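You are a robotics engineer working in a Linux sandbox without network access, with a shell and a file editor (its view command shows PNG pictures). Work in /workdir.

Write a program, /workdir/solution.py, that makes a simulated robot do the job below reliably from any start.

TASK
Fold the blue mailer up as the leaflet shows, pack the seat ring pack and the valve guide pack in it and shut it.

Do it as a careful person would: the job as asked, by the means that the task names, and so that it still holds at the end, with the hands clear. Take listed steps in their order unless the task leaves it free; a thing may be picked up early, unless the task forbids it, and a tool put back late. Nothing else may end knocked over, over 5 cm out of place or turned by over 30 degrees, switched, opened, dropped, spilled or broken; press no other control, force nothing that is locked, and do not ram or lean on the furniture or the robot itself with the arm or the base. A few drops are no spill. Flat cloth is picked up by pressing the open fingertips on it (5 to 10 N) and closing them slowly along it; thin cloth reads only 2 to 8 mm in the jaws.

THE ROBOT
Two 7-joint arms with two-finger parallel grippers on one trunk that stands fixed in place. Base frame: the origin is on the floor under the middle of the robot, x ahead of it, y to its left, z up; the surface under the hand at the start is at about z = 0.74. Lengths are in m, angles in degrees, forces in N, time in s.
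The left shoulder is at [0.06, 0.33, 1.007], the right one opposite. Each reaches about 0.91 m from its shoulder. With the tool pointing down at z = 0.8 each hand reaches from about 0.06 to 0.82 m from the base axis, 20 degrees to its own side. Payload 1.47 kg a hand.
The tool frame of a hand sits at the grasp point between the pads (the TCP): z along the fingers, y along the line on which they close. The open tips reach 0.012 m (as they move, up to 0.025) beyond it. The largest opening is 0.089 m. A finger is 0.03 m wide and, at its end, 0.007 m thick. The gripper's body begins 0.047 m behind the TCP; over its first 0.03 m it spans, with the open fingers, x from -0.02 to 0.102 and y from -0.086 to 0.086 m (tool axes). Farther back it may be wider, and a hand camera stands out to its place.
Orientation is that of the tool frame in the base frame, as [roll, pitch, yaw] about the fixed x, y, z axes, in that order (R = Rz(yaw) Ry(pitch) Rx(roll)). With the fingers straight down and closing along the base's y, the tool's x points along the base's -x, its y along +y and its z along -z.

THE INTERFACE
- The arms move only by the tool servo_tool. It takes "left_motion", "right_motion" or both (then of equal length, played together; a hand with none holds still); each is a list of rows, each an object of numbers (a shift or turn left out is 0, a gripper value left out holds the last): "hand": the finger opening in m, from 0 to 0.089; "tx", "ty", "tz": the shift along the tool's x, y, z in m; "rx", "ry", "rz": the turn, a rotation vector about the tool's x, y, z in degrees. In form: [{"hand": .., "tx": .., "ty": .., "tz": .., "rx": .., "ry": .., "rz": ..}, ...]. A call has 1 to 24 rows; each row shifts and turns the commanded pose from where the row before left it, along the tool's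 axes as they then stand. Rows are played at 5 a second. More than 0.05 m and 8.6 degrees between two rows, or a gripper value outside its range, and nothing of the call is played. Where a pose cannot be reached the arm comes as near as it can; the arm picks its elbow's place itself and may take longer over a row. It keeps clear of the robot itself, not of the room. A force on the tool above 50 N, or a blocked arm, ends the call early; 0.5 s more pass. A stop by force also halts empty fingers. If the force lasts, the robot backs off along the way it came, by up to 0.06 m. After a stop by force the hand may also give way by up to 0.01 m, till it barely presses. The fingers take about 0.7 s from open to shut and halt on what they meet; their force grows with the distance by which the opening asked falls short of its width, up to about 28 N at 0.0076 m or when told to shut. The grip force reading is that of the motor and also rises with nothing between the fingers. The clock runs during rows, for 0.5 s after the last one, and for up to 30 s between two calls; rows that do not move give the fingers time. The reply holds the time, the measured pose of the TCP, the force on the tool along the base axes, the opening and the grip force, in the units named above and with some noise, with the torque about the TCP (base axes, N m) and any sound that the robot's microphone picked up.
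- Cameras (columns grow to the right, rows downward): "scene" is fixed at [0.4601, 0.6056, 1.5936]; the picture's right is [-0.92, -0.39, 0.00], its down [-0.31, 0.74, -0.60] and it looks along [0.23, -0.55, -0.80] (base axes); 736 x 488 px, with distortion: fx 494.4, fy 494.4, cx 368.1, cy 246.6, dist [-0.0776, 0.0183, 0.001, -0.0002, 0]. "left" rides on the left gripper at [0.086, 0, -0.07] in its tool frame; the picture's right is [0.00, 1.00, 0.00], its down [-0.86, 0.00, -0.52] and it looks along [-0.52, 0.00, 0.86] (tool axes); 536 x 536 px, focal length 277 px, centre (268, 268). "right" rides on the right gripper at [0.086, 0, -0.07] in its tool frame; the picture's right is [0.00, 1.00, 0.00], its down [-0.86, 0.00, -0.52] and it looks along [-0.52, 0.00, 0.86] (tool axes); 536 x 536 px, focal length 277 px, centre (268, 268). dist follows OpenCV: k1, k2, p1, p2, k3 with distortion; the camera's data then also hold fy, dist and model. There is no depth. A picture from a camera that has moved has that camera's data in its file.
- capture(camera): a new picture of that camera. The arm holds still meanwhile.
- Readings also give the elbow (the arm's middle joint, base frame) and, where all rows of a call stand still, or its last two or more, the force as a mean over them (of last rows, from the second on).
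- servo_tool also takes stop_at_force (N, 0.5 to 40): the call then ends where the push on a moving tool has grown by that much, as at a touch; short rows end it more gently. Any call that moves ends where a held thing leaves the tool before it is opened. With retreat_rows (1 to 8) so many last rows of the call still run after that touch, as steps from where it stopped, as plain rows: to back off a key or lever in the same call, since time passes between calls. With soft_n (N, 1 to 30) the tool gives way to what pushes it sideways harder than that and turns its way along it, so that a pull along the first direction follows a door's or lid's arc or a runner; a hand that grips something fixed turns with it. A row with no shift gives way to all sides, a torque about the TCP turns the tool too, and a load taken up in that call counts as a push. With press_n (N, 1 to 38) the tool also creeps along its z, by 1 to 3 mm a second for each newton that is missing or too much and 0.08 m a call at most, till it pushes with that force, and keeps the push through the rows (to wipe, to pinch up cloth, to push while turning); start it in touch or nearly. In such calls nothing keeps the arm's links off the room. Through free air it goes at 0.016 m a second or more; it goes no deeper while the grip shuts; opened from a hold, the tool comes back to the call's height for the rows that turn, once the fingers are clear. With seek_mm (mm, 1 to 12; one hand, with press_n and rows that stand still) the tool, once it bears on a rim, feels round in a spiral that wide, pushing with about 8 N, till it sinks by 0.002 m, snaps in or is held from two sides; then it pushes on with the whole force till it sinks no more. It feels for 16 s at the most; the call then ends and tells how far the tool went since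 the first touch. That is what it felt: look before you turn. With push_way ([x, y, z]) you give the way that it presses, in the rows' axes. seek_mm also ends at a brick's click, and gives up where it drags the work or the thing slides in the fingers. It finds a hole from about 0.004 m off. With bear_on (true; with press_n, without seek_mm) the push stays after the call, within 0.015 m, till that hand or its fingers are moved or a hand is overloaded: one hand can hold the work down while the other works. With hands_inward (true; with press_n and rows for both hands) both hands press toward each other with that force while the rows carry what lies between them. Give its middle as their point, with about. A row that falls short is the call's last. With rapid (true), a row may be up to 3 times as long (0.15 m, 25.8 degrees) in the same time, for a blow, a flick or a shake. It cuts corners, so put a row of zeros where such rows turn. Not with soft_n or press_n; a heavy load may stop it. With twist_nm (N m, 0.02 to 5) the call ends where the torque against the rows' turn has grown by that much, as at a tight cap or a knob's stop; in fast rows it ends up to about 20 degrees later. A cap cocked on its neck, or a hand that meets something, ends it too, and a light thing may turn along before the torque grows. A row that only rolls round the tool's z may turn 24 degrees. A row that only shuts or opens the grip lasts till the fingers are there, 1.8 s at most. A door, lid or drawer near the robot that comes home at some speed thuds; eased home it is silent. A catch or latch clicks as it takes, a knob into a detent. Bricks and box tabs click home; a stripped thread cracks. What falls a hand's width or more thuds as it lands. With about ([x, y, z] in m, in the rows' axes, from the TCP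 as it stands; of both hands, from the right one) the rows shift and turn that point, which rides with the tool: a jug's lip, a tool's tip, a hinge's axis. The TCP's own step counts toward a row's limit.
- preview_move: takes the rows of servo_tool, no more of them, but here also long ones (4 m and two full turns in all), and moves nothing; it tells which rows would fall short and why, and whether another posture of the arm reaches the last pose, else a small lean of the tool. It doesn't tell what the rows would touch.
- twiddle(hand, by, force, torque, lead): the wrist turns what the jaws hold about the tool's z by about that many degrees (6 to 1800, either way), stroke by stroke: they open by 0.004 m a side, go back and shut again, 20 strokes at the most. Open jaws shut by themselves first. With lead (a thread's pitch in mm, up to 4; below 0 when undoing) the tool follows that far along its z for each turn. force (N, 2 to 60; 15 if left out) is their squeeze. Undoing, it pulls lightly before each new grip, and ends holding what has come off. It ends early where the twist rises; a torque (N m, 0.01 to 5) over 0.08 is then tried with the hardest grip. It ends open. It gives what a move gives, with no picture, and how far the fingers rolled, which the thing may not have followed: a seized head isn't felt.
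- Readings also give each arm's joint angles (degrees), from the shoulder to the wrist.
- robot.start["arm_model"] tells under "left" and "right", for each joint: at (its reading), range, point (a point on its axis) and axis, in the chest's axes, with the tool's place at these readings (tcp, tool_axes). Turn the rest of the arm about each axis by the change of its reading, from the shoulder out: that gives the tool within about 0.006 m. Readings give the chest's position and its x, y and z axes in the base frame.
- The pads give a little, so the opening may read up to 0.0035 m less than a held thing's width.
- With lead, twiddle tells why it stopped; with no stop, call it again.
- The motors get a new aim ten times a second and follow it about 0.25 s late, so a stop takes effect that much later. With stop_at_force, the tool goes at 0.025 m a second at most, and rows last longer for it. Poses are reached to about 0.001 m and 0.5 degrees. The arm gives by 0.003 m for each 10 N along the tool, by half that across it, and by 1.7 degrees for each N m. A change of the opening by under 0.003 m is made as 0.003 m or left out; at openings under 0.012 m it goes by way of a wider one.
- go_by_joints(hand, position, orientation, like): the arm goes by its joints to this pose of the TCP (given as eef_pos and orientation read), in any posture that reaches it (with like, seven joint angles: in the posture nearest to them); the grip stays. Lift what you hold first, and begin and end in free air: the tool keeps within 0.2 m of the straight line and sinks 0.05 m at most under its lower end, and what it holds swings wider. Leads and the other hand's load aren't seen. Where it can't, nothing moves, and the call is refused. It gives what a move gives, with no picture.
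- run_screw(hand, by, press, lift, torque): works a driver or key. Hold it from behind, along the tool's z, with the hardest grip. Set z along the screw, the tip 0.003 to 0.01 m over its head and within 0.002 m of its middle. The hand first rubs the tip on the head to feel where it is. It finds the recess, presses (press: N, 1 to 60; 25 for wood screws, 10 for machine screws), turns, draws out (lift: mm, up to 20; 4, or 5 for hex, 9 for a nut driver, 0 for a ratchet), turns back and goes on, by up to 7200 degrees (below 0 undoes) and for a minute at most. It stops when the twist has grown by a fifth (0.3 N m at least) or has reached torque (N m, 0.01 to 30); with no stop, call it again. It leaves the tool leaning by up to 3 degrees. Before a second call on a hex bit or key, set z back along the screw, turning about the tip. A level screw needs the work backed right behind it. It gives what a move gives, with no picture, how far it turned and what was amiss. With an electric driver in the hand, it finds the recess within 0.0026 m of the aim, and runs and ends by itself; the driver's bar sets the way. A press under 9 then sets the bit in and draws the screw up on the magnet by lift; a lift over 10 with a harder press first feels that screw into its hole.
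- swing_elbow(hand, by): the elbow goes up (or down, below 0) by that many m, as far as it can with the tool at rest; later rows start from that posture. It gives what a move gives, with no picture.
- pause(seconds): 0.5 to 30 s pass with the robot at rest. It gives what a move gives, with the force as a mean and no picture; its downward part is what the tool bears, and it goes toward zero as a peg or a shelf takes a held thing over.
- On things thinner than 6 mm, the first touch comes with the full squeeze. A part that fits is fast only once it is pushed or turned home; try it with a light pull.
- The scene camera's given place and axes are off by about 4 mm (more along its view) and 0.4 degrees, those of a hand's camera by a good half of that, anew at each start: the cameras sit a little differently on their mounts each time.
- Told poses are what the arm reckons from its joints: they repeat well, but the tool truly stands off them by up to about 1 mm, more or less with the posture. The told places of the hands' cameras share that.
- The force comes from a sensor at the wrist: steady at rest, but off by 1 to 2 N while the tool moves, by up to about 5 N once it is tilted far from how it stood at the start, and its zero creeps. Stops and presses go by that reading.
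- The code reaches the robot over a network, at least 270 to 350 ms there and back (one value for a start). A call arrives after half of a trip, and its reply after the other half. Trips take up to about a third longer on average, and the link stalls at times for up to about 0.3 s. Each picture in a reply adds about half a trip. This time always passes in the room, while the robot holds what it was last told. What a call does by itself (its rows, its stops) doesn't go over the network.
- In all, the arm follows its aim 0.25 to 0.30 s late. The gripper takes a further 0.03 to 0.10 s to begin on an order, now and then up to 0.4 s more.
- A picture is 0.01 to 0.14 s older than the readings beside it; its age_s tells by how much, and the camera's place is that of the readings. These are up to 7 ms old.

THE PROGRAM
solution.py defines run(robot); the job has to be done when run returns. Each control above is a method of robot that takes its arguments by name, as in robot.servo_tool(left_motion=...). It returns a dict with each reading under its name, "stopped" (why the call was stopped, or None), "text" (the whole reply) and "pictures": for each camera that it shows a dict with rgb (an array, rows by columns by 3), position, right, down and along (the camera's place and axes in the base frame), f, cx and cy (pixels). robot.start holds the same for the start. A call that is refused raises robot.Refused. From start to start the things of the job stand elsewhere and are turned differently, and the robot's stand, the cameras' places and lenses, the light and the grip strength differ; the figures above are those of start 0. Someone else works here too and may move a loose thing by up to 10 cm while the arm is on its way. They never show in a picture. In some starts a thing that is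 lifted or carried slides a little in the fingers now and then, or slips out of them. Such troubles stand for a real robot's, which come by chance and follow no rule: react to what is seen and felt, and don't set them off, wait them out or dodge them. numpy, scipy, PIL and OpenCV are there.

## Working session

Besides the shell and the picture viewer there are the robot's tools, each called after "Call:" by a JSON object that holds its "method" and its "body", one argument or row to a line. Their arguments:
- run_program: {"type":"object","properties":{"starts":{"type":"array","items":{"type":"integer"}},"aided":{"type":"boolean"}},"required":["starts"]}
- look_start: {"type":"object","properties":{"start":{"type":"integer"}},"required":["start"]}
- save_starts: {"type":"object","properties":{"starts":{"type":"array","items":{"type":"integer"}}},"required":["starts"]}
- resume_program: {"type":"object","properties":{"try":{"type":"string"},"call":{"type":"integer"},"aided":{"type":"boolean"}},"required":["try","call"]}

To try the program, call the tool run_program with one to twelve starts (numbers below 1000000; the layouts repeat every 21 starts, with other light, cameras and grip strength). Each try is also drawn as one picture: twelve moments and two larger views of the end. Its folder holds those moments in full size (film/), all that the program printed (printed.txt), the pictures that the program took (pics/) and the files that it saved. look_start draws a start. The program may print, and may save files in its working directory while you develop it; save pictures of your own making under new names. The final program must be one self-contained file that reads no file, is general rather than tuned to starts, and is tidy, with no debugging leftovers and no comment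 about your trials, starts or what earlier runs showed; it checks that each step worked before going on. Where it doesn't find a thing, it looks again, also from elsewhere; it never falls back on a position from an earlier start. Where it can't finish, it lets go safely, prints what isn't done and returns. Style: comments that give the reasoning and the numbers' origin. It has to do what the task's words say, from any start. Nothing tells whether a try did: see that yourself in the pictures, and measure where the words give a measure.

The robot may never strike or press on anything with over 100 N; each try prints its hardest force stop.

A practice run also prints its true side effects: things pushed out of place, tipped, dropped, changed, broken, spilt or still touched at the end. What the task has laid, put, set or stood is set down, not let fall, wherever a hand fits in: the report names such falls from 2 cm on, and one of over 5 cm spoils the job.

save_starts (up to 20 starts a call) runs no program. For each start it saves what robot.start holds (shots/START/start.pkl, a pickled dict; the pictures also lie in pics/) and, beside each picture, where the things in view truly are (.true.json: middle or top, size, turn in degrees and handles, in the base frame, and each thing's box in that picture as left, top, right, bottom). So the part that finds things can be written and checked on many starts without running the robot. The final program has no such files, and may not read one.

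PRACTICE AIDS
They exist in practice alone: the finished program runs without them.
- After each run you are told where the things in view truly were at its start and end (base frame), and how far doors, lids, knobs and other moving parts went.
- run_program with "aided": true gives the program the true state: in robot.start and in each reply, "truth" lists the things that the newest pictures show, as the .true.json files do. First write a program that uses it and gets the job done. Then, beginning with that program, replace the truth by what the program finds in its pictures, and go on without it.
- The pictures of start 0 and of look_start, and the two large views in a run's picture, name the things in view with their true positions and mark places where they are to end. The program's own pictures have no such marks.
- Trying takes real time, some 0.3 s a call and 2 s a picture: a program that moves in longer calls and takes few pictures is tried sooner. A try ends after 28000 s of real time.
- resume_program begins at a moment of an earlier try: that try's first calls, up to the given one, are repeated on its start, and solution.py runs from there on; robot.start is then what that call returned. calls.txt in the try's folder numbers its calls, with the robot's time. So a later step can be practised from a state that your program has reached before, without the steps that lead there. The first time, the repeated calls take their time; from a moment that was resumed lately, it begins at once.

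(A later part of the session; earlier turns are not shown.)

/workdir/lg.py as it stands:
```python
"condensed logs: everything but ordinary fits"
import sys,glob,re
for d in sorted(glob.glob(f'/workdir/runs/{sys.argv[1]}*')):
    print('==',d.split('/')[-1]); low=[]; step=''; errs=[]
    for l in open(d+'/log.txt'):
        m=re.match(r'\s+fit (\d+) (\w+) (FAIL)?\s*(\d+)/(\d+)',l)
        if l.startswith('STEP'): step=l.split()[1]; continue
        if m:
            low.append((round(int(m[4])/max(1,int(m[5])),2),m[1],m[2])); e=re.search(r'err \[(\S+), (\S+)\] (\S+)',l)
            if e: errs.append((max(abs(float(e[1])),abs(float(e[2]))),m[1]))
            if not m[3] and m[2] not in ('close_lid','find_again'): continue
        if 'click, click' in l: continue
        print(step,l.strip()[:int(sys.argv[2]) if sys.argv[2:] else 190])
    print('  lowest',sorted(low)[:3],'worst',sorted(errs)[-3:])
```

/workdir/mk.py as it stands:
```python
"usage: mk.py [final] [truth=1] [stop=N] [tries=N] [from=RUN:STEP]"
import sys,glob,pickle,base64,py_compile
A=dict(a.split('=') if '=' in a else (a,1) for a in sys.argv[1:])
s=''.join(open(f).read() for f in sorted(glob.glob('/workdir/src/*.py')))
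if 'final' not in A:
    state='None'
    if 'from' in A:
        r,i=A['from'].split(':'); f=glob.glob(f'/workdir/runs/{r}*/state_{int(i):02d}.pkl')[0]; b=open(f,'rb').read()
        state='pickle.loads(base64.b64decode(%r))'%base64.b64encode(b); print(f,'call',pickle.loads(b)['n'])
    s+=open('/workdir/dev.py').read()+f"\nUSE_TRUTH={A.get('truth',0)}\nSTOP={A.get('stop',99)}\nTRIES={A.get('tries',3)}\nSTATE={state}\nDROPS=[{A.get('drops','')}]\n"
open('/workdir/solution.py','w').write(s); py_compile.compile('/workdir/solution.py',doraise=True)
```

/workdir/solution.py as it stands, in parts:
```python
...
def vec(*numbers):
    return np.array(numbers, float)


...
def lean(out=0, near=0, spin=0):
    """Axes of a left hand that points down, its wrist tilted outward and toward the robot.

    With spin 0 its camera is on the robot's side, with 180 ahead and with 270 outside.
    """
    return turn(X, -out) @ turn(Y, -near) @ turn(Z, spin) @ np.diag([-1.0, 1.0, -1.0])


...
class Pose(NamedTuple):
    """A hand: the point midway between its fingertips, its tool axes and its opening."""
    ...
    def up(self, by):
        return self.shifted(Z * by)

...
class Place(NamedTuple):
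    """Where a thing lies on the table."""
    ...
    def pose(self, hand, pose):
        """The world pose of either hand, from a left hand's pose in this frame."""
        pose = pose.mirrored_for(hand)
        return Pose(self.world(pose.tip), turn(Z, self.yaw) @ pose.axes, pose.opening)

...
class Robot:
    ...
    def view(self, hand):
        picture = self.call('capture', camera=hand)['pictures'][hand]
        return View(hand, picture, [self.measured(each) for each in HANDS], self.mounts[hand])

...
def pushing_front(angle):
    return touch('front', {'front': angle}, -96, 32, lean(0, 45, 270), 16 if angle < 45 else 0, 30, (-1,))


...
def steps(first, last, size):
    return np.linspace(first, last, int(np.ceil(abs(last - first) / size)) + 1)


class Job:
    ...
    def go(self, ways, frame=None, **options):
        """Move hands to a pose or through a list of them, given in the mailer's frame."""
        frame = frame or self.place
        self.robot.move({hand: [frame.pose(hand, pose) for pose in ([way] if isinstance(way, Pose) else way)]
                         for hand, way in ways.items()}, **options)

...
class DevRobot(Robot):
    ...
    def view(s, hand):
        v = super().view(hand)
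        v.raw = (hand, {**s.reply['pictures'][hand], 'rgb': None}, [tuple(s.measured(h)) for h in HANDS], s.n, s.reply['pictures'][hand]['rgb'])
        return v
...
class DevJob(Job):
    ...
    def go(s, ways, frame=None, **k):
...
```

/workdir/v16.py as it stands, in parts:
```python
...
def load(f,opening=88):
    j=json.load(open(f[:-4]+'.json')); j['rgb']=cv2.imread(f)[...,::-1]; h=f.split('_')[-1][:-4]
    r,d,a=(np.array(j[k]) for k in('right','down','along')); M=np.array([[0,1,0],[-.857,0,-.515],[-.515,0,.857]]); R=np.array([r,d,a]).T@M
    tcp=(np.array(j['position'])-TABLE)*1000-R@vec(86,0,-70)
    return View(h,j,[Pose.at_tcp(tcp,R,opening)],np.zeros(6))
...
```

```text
truly, at the start (base frame, m): blue mailer middle [0.498, -0.029, 0.741], turned -70.0 degrees; seat ring pack middle [0.545, 0.272, 0.748], turned 92.0 degrees; blue mailer inside top [0.502, -0.028, 0.743], turned -70.0 degrees; valve guide pack middle [0.592, -0.339, 0.748], turned 136.0 degrees; blue mailer right inner wall middle [0.558, -0.196, 0.741], turned to 0.0 degrees (shut 90.0, open 0.0); blue mailer right wall top middle [0.547, -0.166, 0.741], turned to 0.0 degrees (shut 90.0, open 0.0); blue mailer right outer wall middle [0.536, -0.135, 0.741], turned to -0.0 degrees (shut 90.0, open 0.0); blue mailer right front ear middle [0.458, -0.153, 0.741], turned to -0.0 degrees (shut 90.0, open 0.0); blue mailer right back ear middle [0.608, -0.099, 0.741], turned to 0.0 degrees (shut 90.0, open 0.0); blue mailer left front ear middle [0.388, 0.041, 0.741], turned to -0.0 degrees (shut 90.0, open 0.0); blue mailer left wall top middle [0.449, 0.107, 0.741], turned to 0.0 degrees (shut 90.0, open 0.0); blue mailer left inner wall middle [0.439, 0.137, 0.741], turned to 0.0 degrees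 (shut 90.0, open 0.0); blue mailer left outer wall middle [0.46, 0.077, 0.741], turned to -0.0 degrees (shut 90.0, open 0.0); blue mailer front wall middle [0.422, -0.057, 0.741], turned to 0.0 degrees (shut 90.0, open 0.0); blue mailer right lid wing middle [0.682, -0.062, 0.741], turned to 0.0 degrees (shut 90.0, open 0.0); blue mailer left back ear middle [0.539, 0.095, 0.741], turned to 0.0 degrees (shut 90.0, open 0.0)
truly, at the end (base frame, m): blue mailer middle [0.556, 0.015, 0.741], turned -89.0 degrees; blue mailer left wall top middle [0.555, 0.095, 0.8], turned to 81.2 degrees (shut 90.0, open 0.0); blue mailer left front ear middle [0.525, 0.095, 0.769], turned to 89.5 degrees (shut 90.0, open 0.0); blue mailer right wall top middle [0.558, -0.065, 0.8], turned to 80.7 degrees (shut 90.0, open 0.0); blue mailer left outer wall middle [0.555, 0.099, 0.771], turned to 89.6 degrees (shut 90.0, open 0.0); blue mailer left lid wing middle [0.556, 0.088, 0.776], turned to 89.0 degrees (shut 90.0, open 0.0); blue mailer left inner wall middle [0.555, 0.092, 0.772], turned to 98.0 degrees (shut 90.0, open 0.0); blue mailer right outer wall middle [0.558, -0.068, 0.771], turned to 89.6 degrees (shut 90.0, open 0.0); blue mailer right inner wall middle [0.558, -0.061, 0.772], turned to 98.5 degrees (shut 90.0, open 0.0); blue mailer lid middle [0.557, 0.015, 0.797], turned to 91.3 degrees (shut 90.0, open 0.0); blue mailer front wall middle [0.504, 0.014, 0.77], turned to 89.2 degrees (shut 90.0, open 0.0); blue mailer tuck flap middle [0.507, 0.014, 0.769], turned to 88.2 degrees (shut 90.0, open 0.0); blue mailer back wall middle [0.608, 0.016, 0.771], turned to 91.2 degrees (shut 90.0, open 0.0)
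truly, parts that move: blue mailer right inner wall turns from 90 (shut) to 0 (open) degrees: 0 at the start, 0 to 106.8 on the way, 98.5 at the end; blue mailer right wall top turns from 90 (shut) to 0 (open) degrees: 0 at the start, 0 to 98.9 on the way, 80.7 at the end; blue mailer right outer wall turns from 90 (shut) to 0 (open) degrees: -0 at the start, -0.1 to 90.4 on the way, 89.6 at the end; blue mailer right front ear turns from 90 (shut) to 0 (open) degrees: -0 at the start, -5.2 to 152.7 on the way, 89.5 at the end; blue mailer right back ear turns from 90 (shut) to 0 (open) degrees: 0 at the start, -24.7 to 146.9 on the way, 89.5 at the end; blue mailer left front ear turns from 90 (shut) to 0 (open) degrees: -0 at the start, -5.2 to 153.5 on the way, 89.5 at the end; blue mailer left wall top turns from 90 (shut) to 0 (open) degrees: 0 at the start, 0 to 97.5 on the way, 81.2 at the end; blue mailer left inner wall turns from 90 (shut) to 0 (open) degrees: 0 at the start, 0 to 106.2 on the way, 98 at the end

start 35: the program ran to its end; ended at 996 s after 454 calls; force stops 0; side effects: none; picture: runs/040_start35/film.png
truly, at the start (base frame, m): blue mailer middle [0.44, 0.065, 0.741], turned -59.0 degrees; seat ring pack middle [0.495, 0.361, 0.748], turned 54.0 degrees; blue mailer inside top [0.444, 0.067, 0.743], turned -59.0 degrees; valve guide pack middle [0.526, -0.215, 0.748], turned 1.0 degrees; blue mailer left lid wing middle [0.53, 0.229, 0.741], turned to 0.0 degrees (shut 90.0, open 0.0); blue mailer tuck flap middle [0.643, 0.189, 0.741], turned to -0.0 degrees (shut 90.0, open 0.0); blue mailer lid middle [0.578, 0.15, 0.741], turned to -0.0 degrees (shut 90.0, open 0.0); blue mailer left back ear middle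 [0.455, 0.195, 0.741], turned to 0.0 degrees (shut 90.0, open 0.0); blue mailer right front ear middle [0.426, -0.064, 0.741], turned to -0.0 degrees (shut 90.0, open 0.0); blue mailer back wall middle [0.51, 0.108, 0.741], turned to -0.0 degrees (shut 90.0, open 0.0); blue mailer right wall top middle [0.516, -0.058, 0.741], turned to 0.0 degrees (shut 90.0, open 0.0); blue mailer right inner wall middle [0.533, -0.085, 0.741], turned to 0.0 degrees (shut 90.0, open 0.0); blue mailer right outer wall middle [0.499, -0.031, 0.741], turned to -0.0 degrees (shut 90.0, open 0.0); blue mailer right lid wing middle [0.627, 0.07, 0.741], turned to 0.0 degrees (shut 90.0, open 0.0); blue mailer left outer wall middle [0.382, 0.161, 0.741], turned to -0.0 degrees (shut 90.0, open 0.0); blue mailer left wall top middle [0.365, 0.189, 0.741], turned to 0.0 degrees (shut 90.0, open 0.0)
truly, at the end (base frame, m): blue mailer middle [0.557, 0.043, 0.741], turned -90.0 degrees; blue mailer left wall top middle [0.556, 0.123, 0.8], turned to 80.7 degrees (shut 90.0, open 0.0); blue mailer left front ear middle [0.527, 0.123, 0.769], turned to 89.5 degrees (shut 90.0, open 0.0); blue mailer left outer wall middle [0.556, 0.126, 0.771], turned to 89.6 degrees (shut 90.0, open 0.0); blue mailer left lid wing middle [0.557, 0.115, 0.776], turned to 89.0 degrees (shut 90.0, open 0.0); blue mailer left inner wall middle [0.556, 0.119, 0.772], turned to 98.5 degrees (shut 90.0, open 0.0); blue mailer lid middle [0.557, 0.043, 0.797], turned to 91.2 degrees (shut 90.0, open 0.0); blue mailer right wall top middle [0.557, -0.037, 0.8], turned to 84.2 degrees (shut 90.0, open 0.0); blue mailer front wall middle [0.504, 0.043, 0.77], turned to 89.2 degrees (shut 90.0, open 0.0); blue mailer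 tuck flap middle [0.507, 0.043, 0.77], turned to 88.4 degrees (shut 90.0, open 0.0); blue mailer right outer wall middle [0.557, -0.041, 0.771], turned to 89.5 degrees (shut 90.0, open 0.0); blue mailer right inner wall middle [0.557, -0.033, 0.772], turned to 95.1 degrees (shut 90.0, open 0.0); blue mailer right lid wing middle [0.557, -0.028, 0.776], turned to 93.7 degrees (shut 90.0, open 0.0); blue mailer back wall middle [0.608, 0.043, 0.771], turned to 91.2 degrees (shut 90.0, open 0.0)
truly, parts that move: blue mailer left lid wing turns from 90 (shut) to 0 (open) degrees: 0 at the start, 0 to 147.3 on the way, 89 at the end; blue mailer tuck flap turns from 90 (shut) to 0 (open) degrees: -0 at the start, -0.6 to 110.7 on the way, 88.4 at the end; blue mailer lid turns from 90 (shut) to 0 (open) degrees: -0 at the start, -1.4 to 91.2 on the way, 91.2 at the end; blue mailer left back ear turns from 90 (shut) to 0 (open) degrees: 0 at the start, -27.8 to 142.6 on the way, 89.5 at the end; blue mailer right front ear turns from 90 (shut) to 0 (open) degrees: -0 at the start, -5.3 to 155.9 on the way, 89.4 at the end; blue mailer back wall turns from 90 (shut) to 0 (open) degrees: -0 at the start, -0 to 148 on the way, 91.2 at the end; blue mailer right wall top turns from 90 (shut) to 0 (open) degrees: 0 at the start, 0 to 98.7 on the way, 84.2 at the end; blue mailer right inner wall turns from 90 (shut) to 0 (open) degrees: 0 at the start, 0 to 99.3 on the way, 95.1 at the end

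start 36: the program ran to its end; ended at 1140 s after 511 calls; force stops 0; side effects: none; picture: runs/040_start36/film.png
truly, at the start (base frame, m): blue mailer middle [0.524, 0.014, 0.741], turned -80.0 degrees; seat ring pack middle [0.603, 0.374, 0.748], turned -40.0 degrees; blue mailer inside top [0.528, 0.015, 0.743], turned -80.0 degrees; valve guide pack middle [0.609, -0.277, 0.748], turned -108.0 degrees; blue mailer right front ear middle [0.463, -0.101, 0.741], turned to -0.0 degrees (shut 90.0, open 0.0); blue mailer right wall top middle [0.549, -0.129, 0.741], turned to 0.0 degrees (shut 90.0, open 0.0); blue mailer left inner wall middle [0.494, 0.188, 0.741], turned to 0.0 degrees (shut 90.0, open 0.0); blue mailer right outer wall middle [0.544, -0.097, 0.741], turned to -0.0 degrees (shut 90.0, open 0.0); blue mailer right inner wall middle [0.555, -0.16, 0.741], turned to 0.0 degrees (shut 90.0, open 0.0); blue mailer left wall top middle [0.499, 0.157, 0.741], turned to 0.0 degrees (shut 90.0, open 0.0); blue mailer front wall middle [0.444, 0.0, 0.741], turned to 0.0 degrees (shut 90.0, open 0.0); blue mailer left outer wall middle [0.505, 0.125, 0.741], turned to -0.0 degrees (shut 90.0, open 0.0); blue mailer left front ear middle [0.428, 0.102, 0.741], turned to -0.0 degrees (shut 90.0, open 0.0); blue mailer right back ear middle [0.621, -0.073, 0.741], turned to 0.0 degrees (shut 90.0, open 0.0); blue mailer left back ear middle [0.585, 0.129, 0.741], turned to 0.0 degrees (shut 90.0, open 0.0); blue mailer back wall middle [0.605, 0.028, 0.741], turned to -0.0 degrees (shut 90.0, open 0.0)
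truly, at the end (base frame, m): blue mailer left wall top middle [0.559, 0.079, 0.8], turned to 81.0 degrees (shut 90.0, open 0.0); blue mailer right wall top middle [0.562, -0.081, 0.8], turned to 81.8 degrees (shut 90.0, open 0.0); blue mailer left outer wall middle [0.559, 0.083, 0.771], turned to 89.6 degrees (shut 90.0, open 0.0); blue mailer right outer wall middle [0.562, -0.084, 0.771], turned to 89.6 degrees (shut 90.0, open 0.0); blue mailer left inner wall middle [0.559, 0.076, 0.772], turned to 98.2 degrees (shut 90.0, open 0.0); blue mailer left lid wing middle [0.56, 0.07, 0.776], turned to 92.7 degrees (shut 90.0, open 0.0); blue mailer right inner wall middle [0.562, -0.077, 0.772], turned to 97.5 degrees (shut 90.0, open 0.0); blue mailer right lid wing middle [0.562, -0.071, 0.776], turned to 94.3 degrees (shut 90.0, open 0.0); blue mailer lid middle [0.561, -0.001, 0.797], turned to 91.4 degrees (shut 90.0, open 0.0); blue mailer front wall middle [0.507, -0.002, 0.77], turned to 89.2 degrees (shut 90.0, open 0.0); blue mailer back wall middle [0.612, 0.0, 0.771], turned to 91.2 degrees (shut 90.0, open 0.0)
truly, parts that move: blue mailer right front ear turns from 90 (shut) to 0 (open) degrees: -0 at the start, -4.8 to 153.9 on the way, 89.5 at the end; blue mailer right wall top turns from 90 (shut) to 0 (open) degrees: 0 at the start, 0 to 98.7 on the way, 81.8 at the end; blue mailer left inner wall turns from 90 (shut) to 0 (open) degrees: 0 at the start, 0 to 109.8 on the way, 98.2 at the end; blue mailer right outer wall turns from 90 (shut) to 0 (open) degrees: -0 at the start, -0 to 90.5 on the way, 89.6 at the end; blue mailer right inner wall turns from 90 (shut) to 0 (open) degrees: 0 at the start, 0 to 108.9 on the way, 97.5 at the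 end; blue mailer left wall top turns from 90 (shut) to 0 (open) degrees: 0 at the start, 0 to 98.9 on the way, 81 at the end; blue mailer front wall turns from 90 (shut) to 0 (open) degrees: 0 at the start, 0 to 137 on the way, 89.2 at the end; blue mailer left outer wall turns from 90 (shut) to 0 (open) degrees: -0 at the start, -0.1 to 90.4 on the way, 89.6 at the end

start 37: the program ran to its end; ended at 999 s after 448 calls; force stops 0; side effects: none; picture: runs/040_start37/film.png
truly, at the start (base frame, m): blue mailer middle [0.577, -0.025, 0.741], turned -123.0 degrees; seat ring pack middle [0.616, 0.241, 0.748], turned -98.0 degrees; blue mailer inside top [0.58, -0.027, 0.743], turned -123.0 degrees; valve guide pack middle [0.64, -0.357, 0.748], turned -151.0 degrees; blue mailer right lid wing middle [0.661, -0.192, 0.741], turned to 0.0 degrees (shut 90.0, open 0.0); blue mailer right inner wall middle [0.48, -0.173, 0.741], turned to 0.0 degrees (shut 90.0, open 0.0); blue mailer right back ear middle [0.587, -0.155, 0.741], turned to 0.0 degrees (shut 90.0, open 0.0); blue mailer right wall top middle [0.497, -0.146, 0.741], turned to 0.0 degrees (shut 90.0, open 0.0); blue mailer right outer wall middle [0.515, -0.119, 0.741], turned to -0.0 degrees (shut 90.0, open 0.0); blue mailer front wall middle [0.509, 0.02, 0.741], turned to 0.0 degrees (shut 90.0, open 0.0); blue mailer lid middle [0.712, -0.114, 0.741], turned to -0.0 degrees (shut 90.0, open 0.0); blue mailer right front ear middle [0.453, -0.067, 0.741], turned to -0.0 degrees (shut 90.0, open 0.0); blue mailer left front ear middle [0.566, 0.105, 0.741], turned to -0.0 degrees (shut 90.0, open 0.0); blue mailer back wall middle [0.645, -0.07, 0.741], turned to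 -0.0 degrees (shut 90.0, open 0.0); blue mailer tuck flap middle [0.775, -0.156, 0.741], turned to -0.0 degrees (shut 90.0, open 0.0); blue mailer left outer wall middle [0.638, 0.069, 0.741], turned to -0.0 degrees (shut 90.0, open 0.0)
truly, at the end (base frame, m): blue mailer right wall top middle [0.558, -0.096, 0.8], turned to 81.2 degrees (shut 90.0, open 0.0); blue mailer left wall top middle [0.558, 0.064, 0.8], turned to 81.9 degrees (shut 90.0, open 0.0); blue mailer right outer wall middle [0.558, -0.099, 0.771], turned to 89.6 degrees (shut 90.0, open 0.0); blue mailer right lid wing middle [0.559, -0.088, 0.776], turned to 89.6 degrees (shut 90.0, open 0.0); blue mailer right inner wall middle [0.558, -0.092, 0.772], turned to 98.0 degrees (shut 90.0, open 0.0); blue mailer left outer wall middle [0.558, 0.068, 0.771], turned to 89.6 degrees (shut 90.0, open 0.0); blue mailer left lid wing middle [0.559, 0.057, 0.776], turned to 89.0 degrees (shut 90.0, open 0.0); blue mailer left inner wall middle [0.558, 0.061, 0.772], turned to 97.3 degrees (shut 90.0, open 0.0); blue mailer lid middle [0.558, -0.016, 0.797], turned to 91.3 degrees (shut 90.0, open 0.0); blue mailer front wall middle [0.505, -0.016, 0.77], turned to 89.2 degrees (shut 90.0, open 0.0); blue mailer back wall middle [0.61, -0.016, 0.771], turned to 91.2 degrees (shut 90.0, open 0.0)
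truly, parts that move: blue mailer right lid wing turns from 90 (shut) to 0 (open) degrees: 0 at the start, 0 to 150.9 on the way, 89.6 at the end; blue mailer right inner wall turns from 90 (shut) to 0 (open) degrees: 0 at the start, 0 to 104.2 on the way, 98 at the end; blue mailer right back ear turns from 90 (shut) to 0 (open) degrees: 0 at the start, -21.9 to 142.1 on the way, 89.5 at the end; blue mailer right wall top turns from 90 (shut) to 0 (open) degrees: 0 at the start, 0 to 98.8 on the way, 81.2 at the end; blue mailer right outer wall turns from 90 (shut) to 0 (open) degrees: -0 at the start, -0.1 to 90.4 on the way, 89.6 at the end; blue mailer front wall turns from 90 (shut) to 0 (open) degrees: 0 at the start, 0 to 137.4 on the way, 89.2 at the end; blue mailer lid turns from 90 (shut) to 0 (open) degrees: -0 at the start, -1.8 to 91.3 on the way, 91.3 at the end; blue mailer right front ear turns from 90 (shut) to 0 (open) degrees: -0 at the start, -5.6 to 153.8 on the way, 89.5 at the end
```

```bash
cd /workdir; cp -r src src_040; python3 lg.py 040 150
```

```text
== 040_start21
11 carry_in 259 left [35.9, 364.4] 174.0 true S [37.0, 364.0, 8.0] -5/0 V [25.0, -254.0, 8.0] -126/0
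11 tidy 280 [-38.4, -4.7] [43.7, 40.8] true S [2.0, 18.0, 11.0] 180/0 V [24.0, -254.0, 8.0] -126/0
11 tidy 292 [-37.6, 19.8] [43.4, 65.1] true S [3.0, 43.0, 11.0] 179/0 V [24.0, -254.0, 8.0] -126/0
12 carry_in 303 right [24.0, -252.0] 54.0 true S [3.0, 43.0, 11.0] 179/0 V [24.0, -254.0, 8.0] -126/0
12 tidy 324 [-37.0, -44.7] [43.9, 67.6] true S [3.0, 44.0, 11.0] 179/0 V [-0.0, -19.0, 11.0] 0/0
16 fit 412 close_lid  175/197 err [0.7, -0.4] -0.4 lid=92 tuck=90 LW=88 RW=90
16 clear_hands 412 None
16 END 420 t975
  lowest [(0.82, '55', 'lift_back'), (0.87, '335', 'hold_tuck'), (0.87, '73', 'fold_front')] worst [(1.3, '387'), (1.4, '189'), (2.3, '9')]
== 040_start23
3 ! 82 stopped in row 21 (right hand): the force on the tool passed its limit at 50 N (the readings are from after the stop)
3 clear_hands 82 None
3 fit 92 find_again  462/589 err [0.9, 0.5] 0.1 back=35
3 FAILED: the mailer is not seen where it should be
3 fit 101 line_up FAIL 100/257 err [4.0, 1.0] -1.7 back=35
3 clear_hands 101 None
3 fit 111 find_again  442/550 err [0.4, 0.5] -0.2 back=35
3 FAILED: the mailer is not seen where it should be
3 fit 116 fold_front FAIL 235/368 err [0.4, 0.5] -0.2 back=35
3 clear_hands 116 None
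3 END 124 t246
  lowest [(0.39, '101', 'line_up'), (0.64, '116', 'fold_front'), (0.78, '92', 'find_again')] worst [(1.5, '61'), (1.6, '71'), (4.0, '101')]
== 040_start24
10 ! 257 stopped in row 22 (left hand): the held thing left the tool
11 carry_in 283 left [17.6, 340.9] 207.8 true S [18.0, 340.0, 8.0] -152/0 V [9.0, -252.0, 8.0] 140/0
11 tidy 304 [-38.8, -4.9] [41.6, 38.6] true S [1.0, 16.0, 11.0] 180/0 V [9.0, -252.0, 8.0] 140/0
11 tidy 316 [-38.6, 19.5] [43.3, 68.6] true S [1.0, 44.0, 11.0] 174/0 V [9.0, -252.0, 8.0] 140/0
12 carry_in 327 right [9.2, -250.3] 140.2 true S [1.0, 44.0, 11.0] 174/0 V [9.0, -252.0, 8.0] 140/0
12 tidy 348 [-39.4, -45.1] [44.1, 72.1] true S [2.0, 46.0, 11.0] 174/0 V [1.0, -19.0, 11.0] 180/0
12 drag 348 left [-16.5, 48.0, 0.0] [-0.0, -10.0, -0.0] true S [2.0, 46.0, 11.0] 174/0 V [1.0, -19.0, 11.0] 180/0
12 tidy 369 [-36.7, -45.1] [46.4, 60.3] true S [4.0, 35.0, 11.0] 175/0 V [1.0, -19.0, 11.0] -180/0
16 fit 457 close_lid  180/203 err [0.5, -1.3] -0.2 lid=93 tuck=90 LW=89 RW=92
16 clear_hands 457 None
16 END 465 t1029
  lowest [(0.82, '79', 'lift_back'), (0.83, '97', 'fold_front'), (0.86, '140', 'fold_ear')] worst [(1.6, '400'), (1.7, '411'), (2.5, '140')]
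== 040_start25
11 carry_in 277 left [13.7, 301.9] 154.5 true S [13.0, 301.0, 8.0] 155/0 V [26.0, -296.0, 8.0] -145/0
11 tidy 298 [-37.1, -5.7] [44.1, 40.1] true S [2.0, 17.0, 11.0] 0/0 V [26.0, -296.0, 8.0] -145/0
11 tidy 310 [-37.2, 19.7] [44.1, 65.6] true S [2.0, 43.0, 11.0] 0/0 V [26.0, -296.0, 8.0] -145/0
12 carry_in 321 right [26.3, -296.3] 34.5 true S [2.0, 43.0, 11.0] 0/0 V [26.0, -296.0, 8.0] -145/0
12 tidy 342 [-38.1, -45.0] [43.2, 69.3] true S [2.0, 48.0, 11.0] 0/0 V [1.0, -18.0, 11.0] 0/0
12 drag 342 left [8.0, 48.0, 0.0] [-0.0, -10.0, -0.0] true S [2.0, 48.0, 11.0] 0/0 V [1.0, -18.0, 11.0] 0/0
12 tidy 363 [-36.7, -44.9] [45.4, 62.0] true S [3.0, 39.0, 11.0] -4/0 V [1.0, -18.0, 11.0] 0/0
16 fit 451 close_lid  187/203 err [0.2, -0.2] -0.3 lid=93 tuck=90 LW=88 RW=90
16 clear_hands 451 None
16 END 459 t1029
  lowest [(0.83, '9', 'survey'), (0.84, '73', 'lift_back'), (0.86, '374', 'hold_tuck')] worst [(2.1, '298'), (2.2, '342'), (2.8, '9')]
== 040_start26
11 carry_in 259 left [-3.2, 311.8] 125.2 true S [-2.0, 311.0, 8.0] 125/0 V [15.0, -256.0, 8.0] -136/0
11 tidy 280 [-39.2, -3.8] [41.5, 40.3] true S [1.0, 18.0, 11.0] 0/0 V [14.0, -255.0, 8.0] -136/0
11 tidy 292 [-39.2, 23.2] [41.5, 68.3] true S [1.0, 46.0, 11.0] -2/0 V [14.0, -255.0, 8.0] -136/0
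12 carry_in 303 right [14.3, -255.8] 42.8 true S [1.0, 46.0, 11.0] -2/0 V [14.0, -255.0, 8.0] -136/0
12 tidy 324 [-39.2, -43.3] [41.7, 70.0] true S [2.0, 48.0, 11.0] -2/0 V [-1.0, -18.0, 11.0] 0/0
12 drag 324 left [-6.5, 48.0, 0.0] [-0.0, -10.0, -0.0] true S [2.0, 48.0, 11.0] -2/0 V [-1.0, -18.0, 11.0] 0/0
12 tidy 345 [-38.0, -43.2] [42.5, 60.9] true S [1.0, 39.0, 11.0] 0/0 V [-0.0, -17.0, 11.0] 0/0
16 ! 425 stopped in row 10 (left hand): the held thing left the tool
16 fit 433 close_lid  222/235 err [-0.3, 0.4] -0.5 lid=92 tuck=86 LW=85(89) RW=91
16 clear_hands 433 None
16 END 441 t948
  lowest [(0.81, '356', 'hold_tuck'), (0.82, '55', 'lift_back'), (0.86, '73', 'fold_front')] worst [(1.1, '387'), (1.2, '129'), (1.8, '376')]
== 040_start27
11 carry_in 265 left [40.8, 331.7] 213.0 true S [40.0, 332.0, 8.0] 32/0 V [46.0, -252.0, 8.0] 13/0
11 tidy 286 [-39.4, -3.9] [41.8, 40.3] true S [0.0, 19.0, 11.0] 0/0 V [45.0, -252.0, 8.0] 13/0
11 tidy 298 [-39.9, -4.2] [41.3, 40.4] true S [0.0, 18.0, 11.0] 0/0 V [43.0, -270.0, 8.0] 13/0
11 tidy 310 [-39.4, 15.3] [41.1, 60.4] true S [0.0, 39.0, 11.0] 2/0 V [43.0, -270.0, 8.0] 13/0
12 carry_in 321 right [42.7, -270.8] 12.8 true S [0.0, 39.0, 11.0] 2/0 V [43.0, -270.0, 8.0] 13/0
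12 tidy 342 [-40.3, -47.2] [41.1, 63.1] true S [-0.0, 41.0, 11.0] 1/0 V [1.0, -19.0, 11.0] -179/0
16 ! 422 stopped in row 10 (left hand): the held thing left the tool
16 fit 430 close_lid  179/198 err [1.6, -0.1] 0.1 lid=92 tuck=90 LW=89 RW=91
16 clear_hands 430 None
16 END 438 t981
  lowest [(0.81, '353', 'hold_tuck'), (0.82, '61', 'lift_back'), (0.85, '79', 'fold_front')] worst [(1.3, '286'), (1.6, '430'), (1.7, '342')]
== 040_start28
11 carry_in 265 left [7.5, 325.5] 93.8 true S [9.0, 326.0, 8.0] -87/0 V [-57.0, -275.0, 8.0] 11/0
11 tidy 286 [-40.7, -4.7] [40.3, 39.7] true S [-0.0, 17.0, 11.0] 180/0 V [-59.0, -274.0, 8.0] 11/0
11 tidy 298 [-41.0, 13.9] [40.6, 59.0] true S [-0.0, 36.0, 11.0] 179/0 V [-59.0, -274.0, 8.0] 11/0
12 carry_in 309 right [-59.2, -276.6] 11.2 true S [-0.0, 36.0, 11.0] 179/0 V [-59.0, -275.0, 8.0] 11/0
12 tidy 330 [-40.3, -47.4] [40.5, 58.8] true S [-0.0, 37.0, 11.0] 179/0 V [-2.0, -20.0, 11.0] 179/0
16 ! 410 stopped in row 10 (left hand): the held thing left the tool
16 fit 418 close_lid  179/198 err [1.7, -0.1] 0.4 lid=92 tuck=90 LW=88 RW=92
16 clear_hands 418 None
16 END 426 t984
  lowest [(0.78, '61', 'lift_back'), (0.86, '32', 'line_up'), (0.87, '79', 'fold_front')] worst [(1.4, '96'), (1.7, '418'), (1.8, '160')]
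== 040_start30
11 carry_in 259 left [120.1, 307.8] 104.2 true S [119.0, 308.0, 8.0] -76/0 V [44.0, -257.0, 8.0] 38/0
11 tidy 280 [-40.5, -2.1] [40.7, 42.8] true S [-2.0, 20.0, 11.0] 180/0 V [43.0, -256.0, 8.0] 38/0
11 tidy 292 [-41.0, -2.7] [40.2, 42.6] true S [-2.0, 19.0, 11.0] 180/0 V [42.0, -273.0, 8.0] 38/0
11 tidy 304 [-41.1, 21.5] [40.6, 66.6] true S [-1.0, 43.0, 11.0] 179/0 V [42.0, -273.0, 8.0] 38/0
12 carry_in 315 right [43.8, -272.4] 37.5 true S [-1.0, 43.0, 11.0] 179/0 V [42.0, -273.0, 8.0] 38/0
12 tidy 336 [-41.4, -45.5] [40.1, 69.2] true S [-2.0, 46.0, 11.0] 180/0 V [-2.0, -18.0, 11.0] 180/0
12 drag 336 left [-4.4, 48.0, 0.0] [-0.0, -10.0, -0.0] true S [-2.0, 46.0, 11.0] 180/0 V [-2.0, -18.0, 11.0] 180/0
12 tidy 357 [-40.3, -45.8] [41.8, 59.7] true S [-1.0, 35.0, 11.0] 179/0 V [-1.0, -19.0, 11.0] -180/0
16 ! 437 stopped in row 10 (left hand): the held thing left the tool
16 fit 445 close_lid  174/196 err [0.4, -0.9] -0.5 lid=93 tuck=90 LW=90 RW=94
16 clear_hands 445 None
16 END 453 t1019
  lowest [(0.83, '55', 'lift_back'), (0.84, '73', 'fold_front'), (0.87, '368', 'hold_tuck')] worst [(1.8, '388'), (2.0, '217'), (2.4, '399')]
== 040_start33
11 carry_in 259 left [-3.2, 271.9] 90.8 true S [-5.0, 272.0, 8.0] 92/0 V [40.0, -339.0, 8.0] 136/0
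11 tidy 280 [-41.8, -5.5] [40.7, 40.8] true S [-1.0, 18.0, 11.0] 0/0 V [39.0, -339.0, 8.0] 136/0
11 tidy 292 [-43.0, -2.7] [40.1, 45.0] true S [-2.0, 22.0, 11.0] -1/0 V [36.0, -353.0, 8.0] 136/0
11 tidy 304 [-42.4, 18.5] [40.3, 64.8] true S [-2.0, 42.0, 11.0] 0/0 V [36.0, -353.0, 8.0] 136/0
12 carry_in 315 right [34.9, -354.3] 135.0 true S [-2.0, 42.0, 11.0] 0/0 V [36.0, -353.0, 8.0] 136/0
12 tidy 336 [-41.7, -46.0] [39.7, 68.1] true S [-2.0, 47.0, 11.0] 1/0 V [0.0, -17.0, 11.0] -180/0
16 ! 416 stopped in row 7 (left hand): the held thing left the tool
16 fit 425 close_lid  180/200 err [0.8, 0.3] 0.5 lid=92 tuck=90 LW=92(89) RW=87
16 clear_hands 425 None
16 END 433 t945
  lowest [(0.8, '347', 'hold_tuck'), (0.82, '55', 'lift_back'), (0.85, '207', 'fold_side')] worst [(1.5, '280'), (1.6, '367'), (1.6, '55')]
== 040_start35
11 carry_in 260 left [-55.0, 323.4] 54.0 true S [-53.0, 322.0, 8.0] 54/0 V [-24.0, -252.0, 8.0] 0/0
11 tidy 281 [-41.3, -4.0] [39.7, 40.4] true S [-0.0, 17.0, 11.0] 0/0 V [-24.0, -252.0, 8.0] 0/0
11 tidy 293 [-41.6, 10.7] [39.5, 55.4] true S [-1.0, 32.0, 11.0] 0/0 V [-25.0, -257.0, 8.0] 0/0
11 tidy 305 [-41.3, 22.6] [39.7, 67.5] true S [0.0, 44.0, 11.0] 2/0 V [-25.0, -257.0, 8.0] 0/0
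12 carry_in 316 right [-25.5, -256.8] 180.8 true S [-0.0, 44.0, 11.0] 2/0 V [-25.0, -257.0, 8.0] 0/0
12 tidy 337 [-41.4, -44.8] [40.8, 70.9] true S [-1.0, 48.0, 11.0] 1/0 V [-1.0, -18.0, 11.0] -180/0
12 drag 337 left [9.9, 48.0, 0.0] [-0.0, -10.0, -0.0] true S [-1.0, 48.0, 11.0] 1/0 V [-1.0, -18.0, 11.0] -180/0
12 tidy 358 [-39.5, -44.7] [43.2, 60.0] true S [2.0, 36.0, 11.0] 1/0 V [-1.0, -18.0, 11.0] -180/0
16 fit 446 close_lid  182/200 err [2.1, -1.3] -0.2 lid=93 tuck=90 LW=85(89) RW=94
16 clear_hands 446 None
16 END 454 t996
  lowest [(0.74, '244', 'fold_side'), (0.78, '56', 'lift_back'), (0.85, '226', 'fold_side')] worst [(2.0, '226'), (2.0, '389'), (2.1, '446')]
== 040_start36
11 carry_in 259 left [52.6, 376.1] 139.5 true S [52.0, 375.0, 8.0] -40/0 V [60.0, -276.0, 8.0] -108/0
11 tidy 280 [-41.4, -2.7] [39.9, 41.7] true S [-1.0, 19.0, 11.0] 180/0 V [59.0, -275.0, 8.0] -108/0
11 tidy 292 [-41.6, 15.9] [39.2, 60.5] true S [-1.0, 38.0, 11.0] 179/0 V [58.0, -275.0, 8.0] -108/0
12 carry_in 303 right [60.1, -274.8] 72.0 true S [-1.0, 38.0, 11.0] 179/0 V [58.0, -275.0, 8.0] -108/0
12 drag 314 right [-6.5, -236.4, 0.0] [-0.0, -51.6, -0.0] true S [-2.0, 38.0, 11.0] 179/0 V [-8.0, -228.0, 8.0] -107/0
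12 carry_in 332 right [-3.9, -299.1] 72.8 true S [-2.0, 38.0, 11.0] 179/0 V [-4.0, -299.0, 8.0] -108/0
12 ! 342 stopped in row 9 (right hand): the held thing left the tool
12 carry_in 356 right [-26.0, -280.9] 107.2 true S [-2.0, 38.0, 11.0] 179/0 V [-27.0, -281.0, 8.0] -72/0
12 ! 367 stopped in row 7 (right hand): the held thing left the tool
12 drag 375 right [-4.1, -152.9, 17.0] [-0.0, -135.1, -0.0] true S [-2.0, 38.0, 11.0] 179/0 V [-10.0, -159.0, 8.0] -11/0
12 carry_in 394 right [-5.1, -345.8] 165.0 true S [-2.0, 38.0, 11.0] 179/0 V [-7.0, -346.0, 8.0] -15/0
12 tidy 415 [-42.1, -47.0] [39.7, 60.8] true S [-2.0, 38.0, 11.0] 179/0 V [2.0, -20.0, 11.0] 180/0
16 fit 503 close_lid  187/205 err [0.1, -0.9] -0.1 lid=93 tuck=90 LW=92 RW=95
16 clear_hands 503 None
16 END 511 t1140
  lowest [(0.84, '55', 'lift_back'), (0.87, '73', 'fold_front'), (0.9, '243', 'fold_side')] worst [(1.9, '326'), (1.9, '446'), (2.0, '350')]
== 040_start37
11 carry_in 265 left [66.3, 254.8] 81.8 true S [66.0, 256.0, 8.0] -98/0 V [89.0, -342.0, 8.0] -151/0
11 tidy 286 [-40.9, -4.4] [41.8, 41.5] true S [0.0, 19.0, 11.0] -180/0 V [87.0, -342.0, 8.0] -151/0
11 tidy 298 [-41.2, 18.9] [42.1, 67.2] true S [0.0, 44.0, 11.0] 178/0 V [87.0, -341.0, 8.0] -151/0
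12 carry_in 309 right [87.0, -342.4] 28.5 true S [0.0, 44.0, 11.0] 178/0 V [87.0, -342.0, 8.0] -151/0
12 tidy 330 [-40.2, -45.3] [41.1, 69.6] true S [1.0, 48.0, 11.0] 178/0 V [3.0, -18.0, 11.0] 0/0
12 drag 330 left [-16.8, 48.0, 0.0] [-0.0, -10.0, -0.0] true S [1.0, 48.0, 11.0] 178/0 V [3.0, -18.0, 11.0] 0/0
12 tidy 351 [-39.2, -45.2] [42.0, 64.4] true S [1.0, 43.0, 11.0] -179/0 V [3.0, -18.0, 11.0] 0/0
16 ! 431 stopped in row 8 (right hand): the held thing left the tool
16 fit 440 close_lid  188/206 err [1.1, 0.4] 0.0 lid=93 tuck=90 LW=87 RW=90
16 clear_hands 440 None
16 END 448 t999
  lowest [(0.82, '61', 'lift_back'), (0.86, '79', 'fold_front'), (0.87, '249', 'fold_side')] worst [(1.2, '71'), (1.4, '213'), (1.6, '9')]
```

```bash
cd /workdir; awk '$1>=72 && $1<=102' runs/040_start23/trace.txt | cut -c1-330; grep -n "^8[0-3] " runs/040_start23/calls.txt | cut -c1-200; echo; for s in 21 24 25 26 27 28 30 33 35 36 37; do grep -m1 overbend runs/040_start$s/trace.txt | cut -c1-300; done
```

```text
72 t142 retire L [-152.3, 41.5, 264.6] w29.6 [-0.4, -0.2, 0.1] [67,-34,5,150,-48,57,5] R [37.6, -112.0, 265.7] w0.0 [0.2, 0.1, -0.4] [10,4,0,107,32,79,-1] B [1.6, 0.4] -0/0 back=37
73 t145 retire R [7.3, -232.8, 264.4] w0.0 [-0.3, 0.1, 0.0] [3,-15,-2,124,21,71,64] B [1.6, 0.4] -0/0 back=37
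74 t147 retire L [-6.0, 247.1, 265.0] w29.6 [-0.1, 0.5, 0.0] [0,-15,0,124,21,71,64] B [1.6, 0.4] -0/0 back=37
75 t150 approach R [15.2, -49.8, 265.4] w0.0 [0.1, 0.3, -0.2] [18,-8,2,124,40,57,1] B [1.6, 0.4] -0/0 back=37
76 t155 approach L [-139.0, 32.1, 265.3] w29.6 [-0.1, 0.2, 0.2] [69,-32,1,148,-51,57,-175] B [1.6, 0.4] -0/0 back=37
77 t157 approach L [-139.9, 31.6, 48.3] w29.6 [-0.2, 0.4, 0.3] [61,1,5,153,-88,40,-127] R [14.0, -48.9, 58.5] w0.0 [0.2, 0.0, 0.1] [19,13,5,133,62,35,-28] B [1.6, 0.4] -0/0 back=37
80 t160 fold_front L [-103.9, 32.7, 12.6] w29.6 [0.1, 0.1, 0.5] [57,11,2,148,-100,38,-120] R [15.7, -50.5, 22.4] w0.0 [0.2, 0.0, -0.3] [18,19,6,132,68,32,-35] B [1.1, 0.2] -0/0 back=37
81 t162 fold_front L [-82.8, 32.7, -8.8] w30.0 [0.2, 0.7, 1.9] [59,17,-2,144,-106,36,-115] R [15.7, -50.2, 4.1] w0.0 [-3.8, -2.2, 14.2] [17,22,7,131,71,31,-39] B [2.1, 1.2] -0/0 back=36
82 t168 overbend L [-3.8, 30.0, 44.2] w30.0 [-1.0, -0.0, 2.7] [52,14,-6,138,-103,28,-130] B [11.1, 1.5] -2/0 front=130 back=36
83 t169 release L [-7.0, 31.1, 43.2] w50.8 [-2.0, -0.2, 2.5] [52,14,-6,138,-103,28,-130] B [12.1, 1.5] -2/0 front=122 back=35
84 t170 release L [-41.9, 31.6, 77.8] w50.0 [-0.0, 0.7, 0.2] [54,4,-4,144,-94,31,-138] B [15.0, 2.6] -3/0 front=69 back=35
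85 t172 retire L [-41.5, 31.9, 263.6] w50.0 [-0.0, 0.6, 0.4] [90,-25,-32,140,-67,54,-175] B [15.0, 2.6] -3/0 front=69 back=35
86 t178 retire L [-7.4, 247.7, 266.3] w50.0 [-0.2, -0.0, 0.0] [3,-15,-2,124,21,71,64] B [15.0, 2.6] -3/0 front=69 back=35
87 t179 release R [19.0, -49.8, 5.3] w0.0 [0.0, 0.0, 3.3] [17,22,7,130,71,31,-39] B [15.0, 2.6] -3/0 front=69 back=35
88 t180 release R [18.2, -78.6, 44.7] w0.0 [-0.0, 0.2, -0.2] [16,14,4,134,64,36,-34] B [15.0, 2.6] -3/0 front=69 back=35
89 t182 retire R [17.9, -78.4, 264.1] w0.0 [0.2, -0.1, 0.1] [14,-10,2,125,40,59,-3] B [15.0, 2.6] -3/0 front=69 back=35
90 t185 retire R [7.1, -232.6, 264.7] w0.0 [-0.4, 0.1, -0.1] [0,-15,1,125,21,71,64] B [15.0, 2.6] -3/0 front=69 back=35
93 t190 approach L [25.7, 111.3, 266.2] w50.0 [-0.3, 0.2, 0.6] [17,5,10,101,-1,74,24] B [0.9, 0.5] 0/0 front=69 back=35
94 t191 approach R [34.1, -111.6, 264.9] w0.0 [0.2, 0.1, 0.2] [13,1,13,105,0,74,29] B [0.9, 0.5] 0/0 front=69 back=35
95 t194 approach L [25.9, 113.0, 70.9] w0.0 [-0.1, -0.0, 0.0] [17,17,10,119,-4,44,26] R [33.9, -112.0, 70.5] w0.0 [-0.1, -0.2, 0.2] [14,14,12,124,-4,43,32] B [0.9, 0.5] 0/0 front=69 back=35
96 t195 line_up L [25.3, 111.2, 14.7] w0.0 [0.2, -0.1, 0.3] [18,23,9,121,-6,37,28] R [34.2, -112.5, 14.1] w0.0 [-0.2, -0.1, 0.0] [14,21,11,125,-7,35,34] B [0.9, 0.5] 0/0 front=69 back=35
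97 t197 line_up L [26.0, 111.1, 2.4] w0.0 [-1.2, -0.0, 4.9] [18,25,9,121,-6,35,28] R [34.3, -112.3, 2.7] w0.0 [-2.3, -1.7, 6.7] [15,22,11,125,-7,33,34] B [0.9, 0.5] 0/0 front=69 back=35
98 t200 line_up L [-7.8, 107.3, 2.6] w0.0 [2.1, 1.0, 5.7] [21,20,8,128,-6,32,36] R [24.3, -114.2, 2.6] w0.0 [2.3, -0.3, 4.8] [14,21,12,128,-8,32,28] B [-13.8, -3.9] 3/0 front=69 back=35
99 t202 line_up L [-10.5, 106.7, 89.6] w0.0 [-0.1, 0.2, -0.4] [20,9,10,126,-2,45,34] R [22.4, -114.5, 89.2] w0.0 [0.0, 0.0, -0.3] [12,10,14,125,-3,45,25] B [-14.8, -3.9] 3/0 front=69 back=35
102 t204 release L [18.1, 110.6, 89.9] w0.0 [-0.1, -0.0, 0.3] [20,9,10,126,-2,45,34] B [4.0, 1.0] -2/0 front=69 back=35
80:80 159.6 s servo_tool
81:81 162.4 s servo_tool
82:82 167.6 s servo_tool
83:83 169.0 s servo_tool

76 t166 overbend L [18.4, 48.4, 4.6] w0.0 [0.4, -0.5, 12.6] [15,20,6,133,70,33,-41] R [-4.9, -29.8, 42.1] w30.7 [-6.0, -0.6, 2.9] [56,17,-7,134,-96,30,-133] B [4.1, -1.6] 2/0 RFE=-4 LFE=-4 front=137 back=37
100 t196 overbend L [19.7, 50.6, 4.6] w0.0 [0.5, -0.3, 11.9] [7,19,1,134,63,39,-47] R [-4.9, -29.6, 41.7] w30.8 [-5.6, -2.9, 3.8] [62,26,-6,121,-82,34,-142] B [5.0, 0.6] 1/0 LFE=-4 front=137 RFE=-4 back=36
94 t191 overbend L [18.8, 48.9, 4.7] w0.0 [1.7, -1.2, 10.9] [21,22,5,130,73,30,-39] R [-4.9, -29.8, 40.3] w30.8 [-4.7, 0.7, 3.8] [75,16,-32,138,-105,22,-126] B [6.5, -2.5] 3/0 LFE=-4 RFE=-4 front=136 back=36
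76 t152 overbend L [18.4, 49.5, 4.4] w0.0 [0.4, -0.0, 12.9] [19,14,4,141,77,32,-47] R [-4.2, -29.8, 42.1] w30.9 [-4.0, 1.9, 2.9] [65,14,-10,139,-93,33,-131] B [5.6, -0.3] 2/0 LFE=-4 RFE=-4 front=136 back=36
82 t172 overbend L [18.1, 51.1, 4.6] w0.0 [0.2, 1.4, 11.6] [12,27,5,122,61,36,-36] R [-4.7, -30.7, 40.8] w30.4 [-3.2, 0.2, 2.0] [49,22,-5,127,-96,28,-137] B [6.5, -0.1] 1/0 front=136 LFE=-4 RFE=-4 back=35
82 t177 overbend L [19.4, 48.1, 4.3] w0.0 [1.4, -0.2, 9.9] [25,16,3,139,81,30,-45] R [-5.5, -30.2, 39.8] w30.8 [-5.5, -0.7, 4.7] [87,12,-35,143,-98,26,-127] B [5.5, -2.3] 2/0 RFE=-4 LFE=-4 front=137 back=36
76 t160 overbend L [19.9, 48.6, 5.1] w0.0 [3.2, -1.2, 8.7] [13,27,7,122,63,34,-35] R [-4.5, -30.4, 41.0] w30.8 [-4.7, -0.4, 4.0] [68,23,-28,128,-100,18,-132] B [5.9, -1.2] 2/0 LFE=-4 front=137 back=35 RFE=-4
76 t152 overbend L [-4.4, 30.7, 41.1] w30.8 [-5.5, 2.2, 3.2] [56,15,-8,137,-97,30,-132] R [19.0, -49.7, 3.7] w0.0 [1.6, 0.2, 8.6] [17,22,6,131,69,32,-40] B [7.0, 1.4] -2/0 RFE=-4 LFE=-4 front=137 back=36
77 t158 overbend L [17.9, 48.5, 4.6] w0.0 [0.5, -1.9, 12.2] [17,13,1,144,76,33,-49] R [-5.4, -29.7, 42.1] w30.7 [-4.9, -0.1, 4.0] [66,16,-8,135,-89,34,-133] B [4.3, -1.4] 2/0 RFE=-4 back=37 front=137 LFE=-4
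76 t158 overbend L [18.3, 48.9, 4.5] w0.0 [1.4, -1.1, 9.7] [17,22,7,131,71,31,-39] R [-4.3, -30.0, 41.8] w31.3 [-5.3, 0.1, 3.8] [53,14,-7,137,-103,28,-130] B [5.8, -1.8] 2/0 RFE=-3 front=136 LFE=-3 back=35
82 t170 overbend L [-4.4, 31.1, 41.8] w30.4 [-5.4, 1.4, 6.1] [49,22,-5,126,-97,27,-138] R [19.4, -49.3, 4.6] w0.0 [1.6, 0.2, 10.1] [12,26,4,124,64,36,-37] B [6.1, 1.9] -2/0 front=137 RFE=-4 LFE=-4 back=36
```

View /workdir/runs/040_start23/film.png

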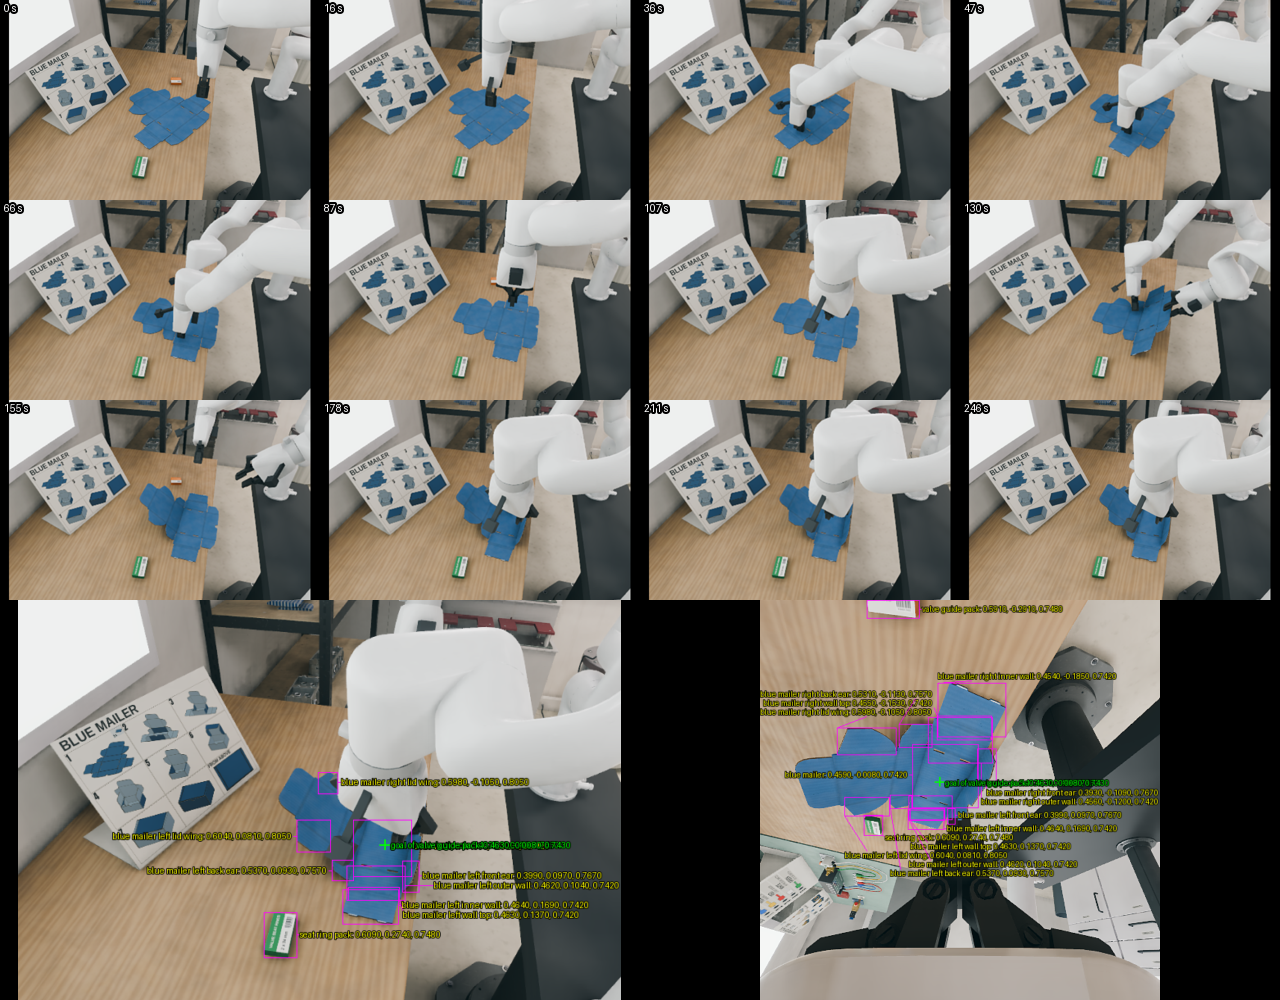

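```bash
cd /workdir; python3 mk.py from=040_start23:3 stop=4 tries=1; python3 - <<'E'
import pickle
f=pickle.load(open('runs/040_start23/fit_079.pkl','rb')); print(f['after'])
open('solution.py','a').write('''
def run(robot):
    job = DevJob(robot); job.robot.job = job; job.place = Place(*%r); job.robot.n = 81
    job.robot.aim['left'] = job.place.pose('left', pushing_front(0).up(-8))
    job.robot.aim['right'] = job.place.pose('right', Pose(vec(15, 50, -2), lean(35, 0, 180)))
    A = steps(0, 150, 8)
    try:
        job.go({'left': [pushing_front(a) for a in A[:14]]}, step=12)
        for a in A[14:]:
            job.go({'left': pushing_front(a)}, step=12); job.robot.view('right')
    except Failed as f: print(f)
    job.robot.view('left')
''' % (tuple(map(float,f['after'][0])),))
E
```

```text
/workdir/runs/040_start23/state_03.pkl call 71
((np.float64(459.904175972274), np.float64(-7.166785945518078), np.float64(-1.7084160086502251)), {'back': np.float64(36.552195793087016)})
```

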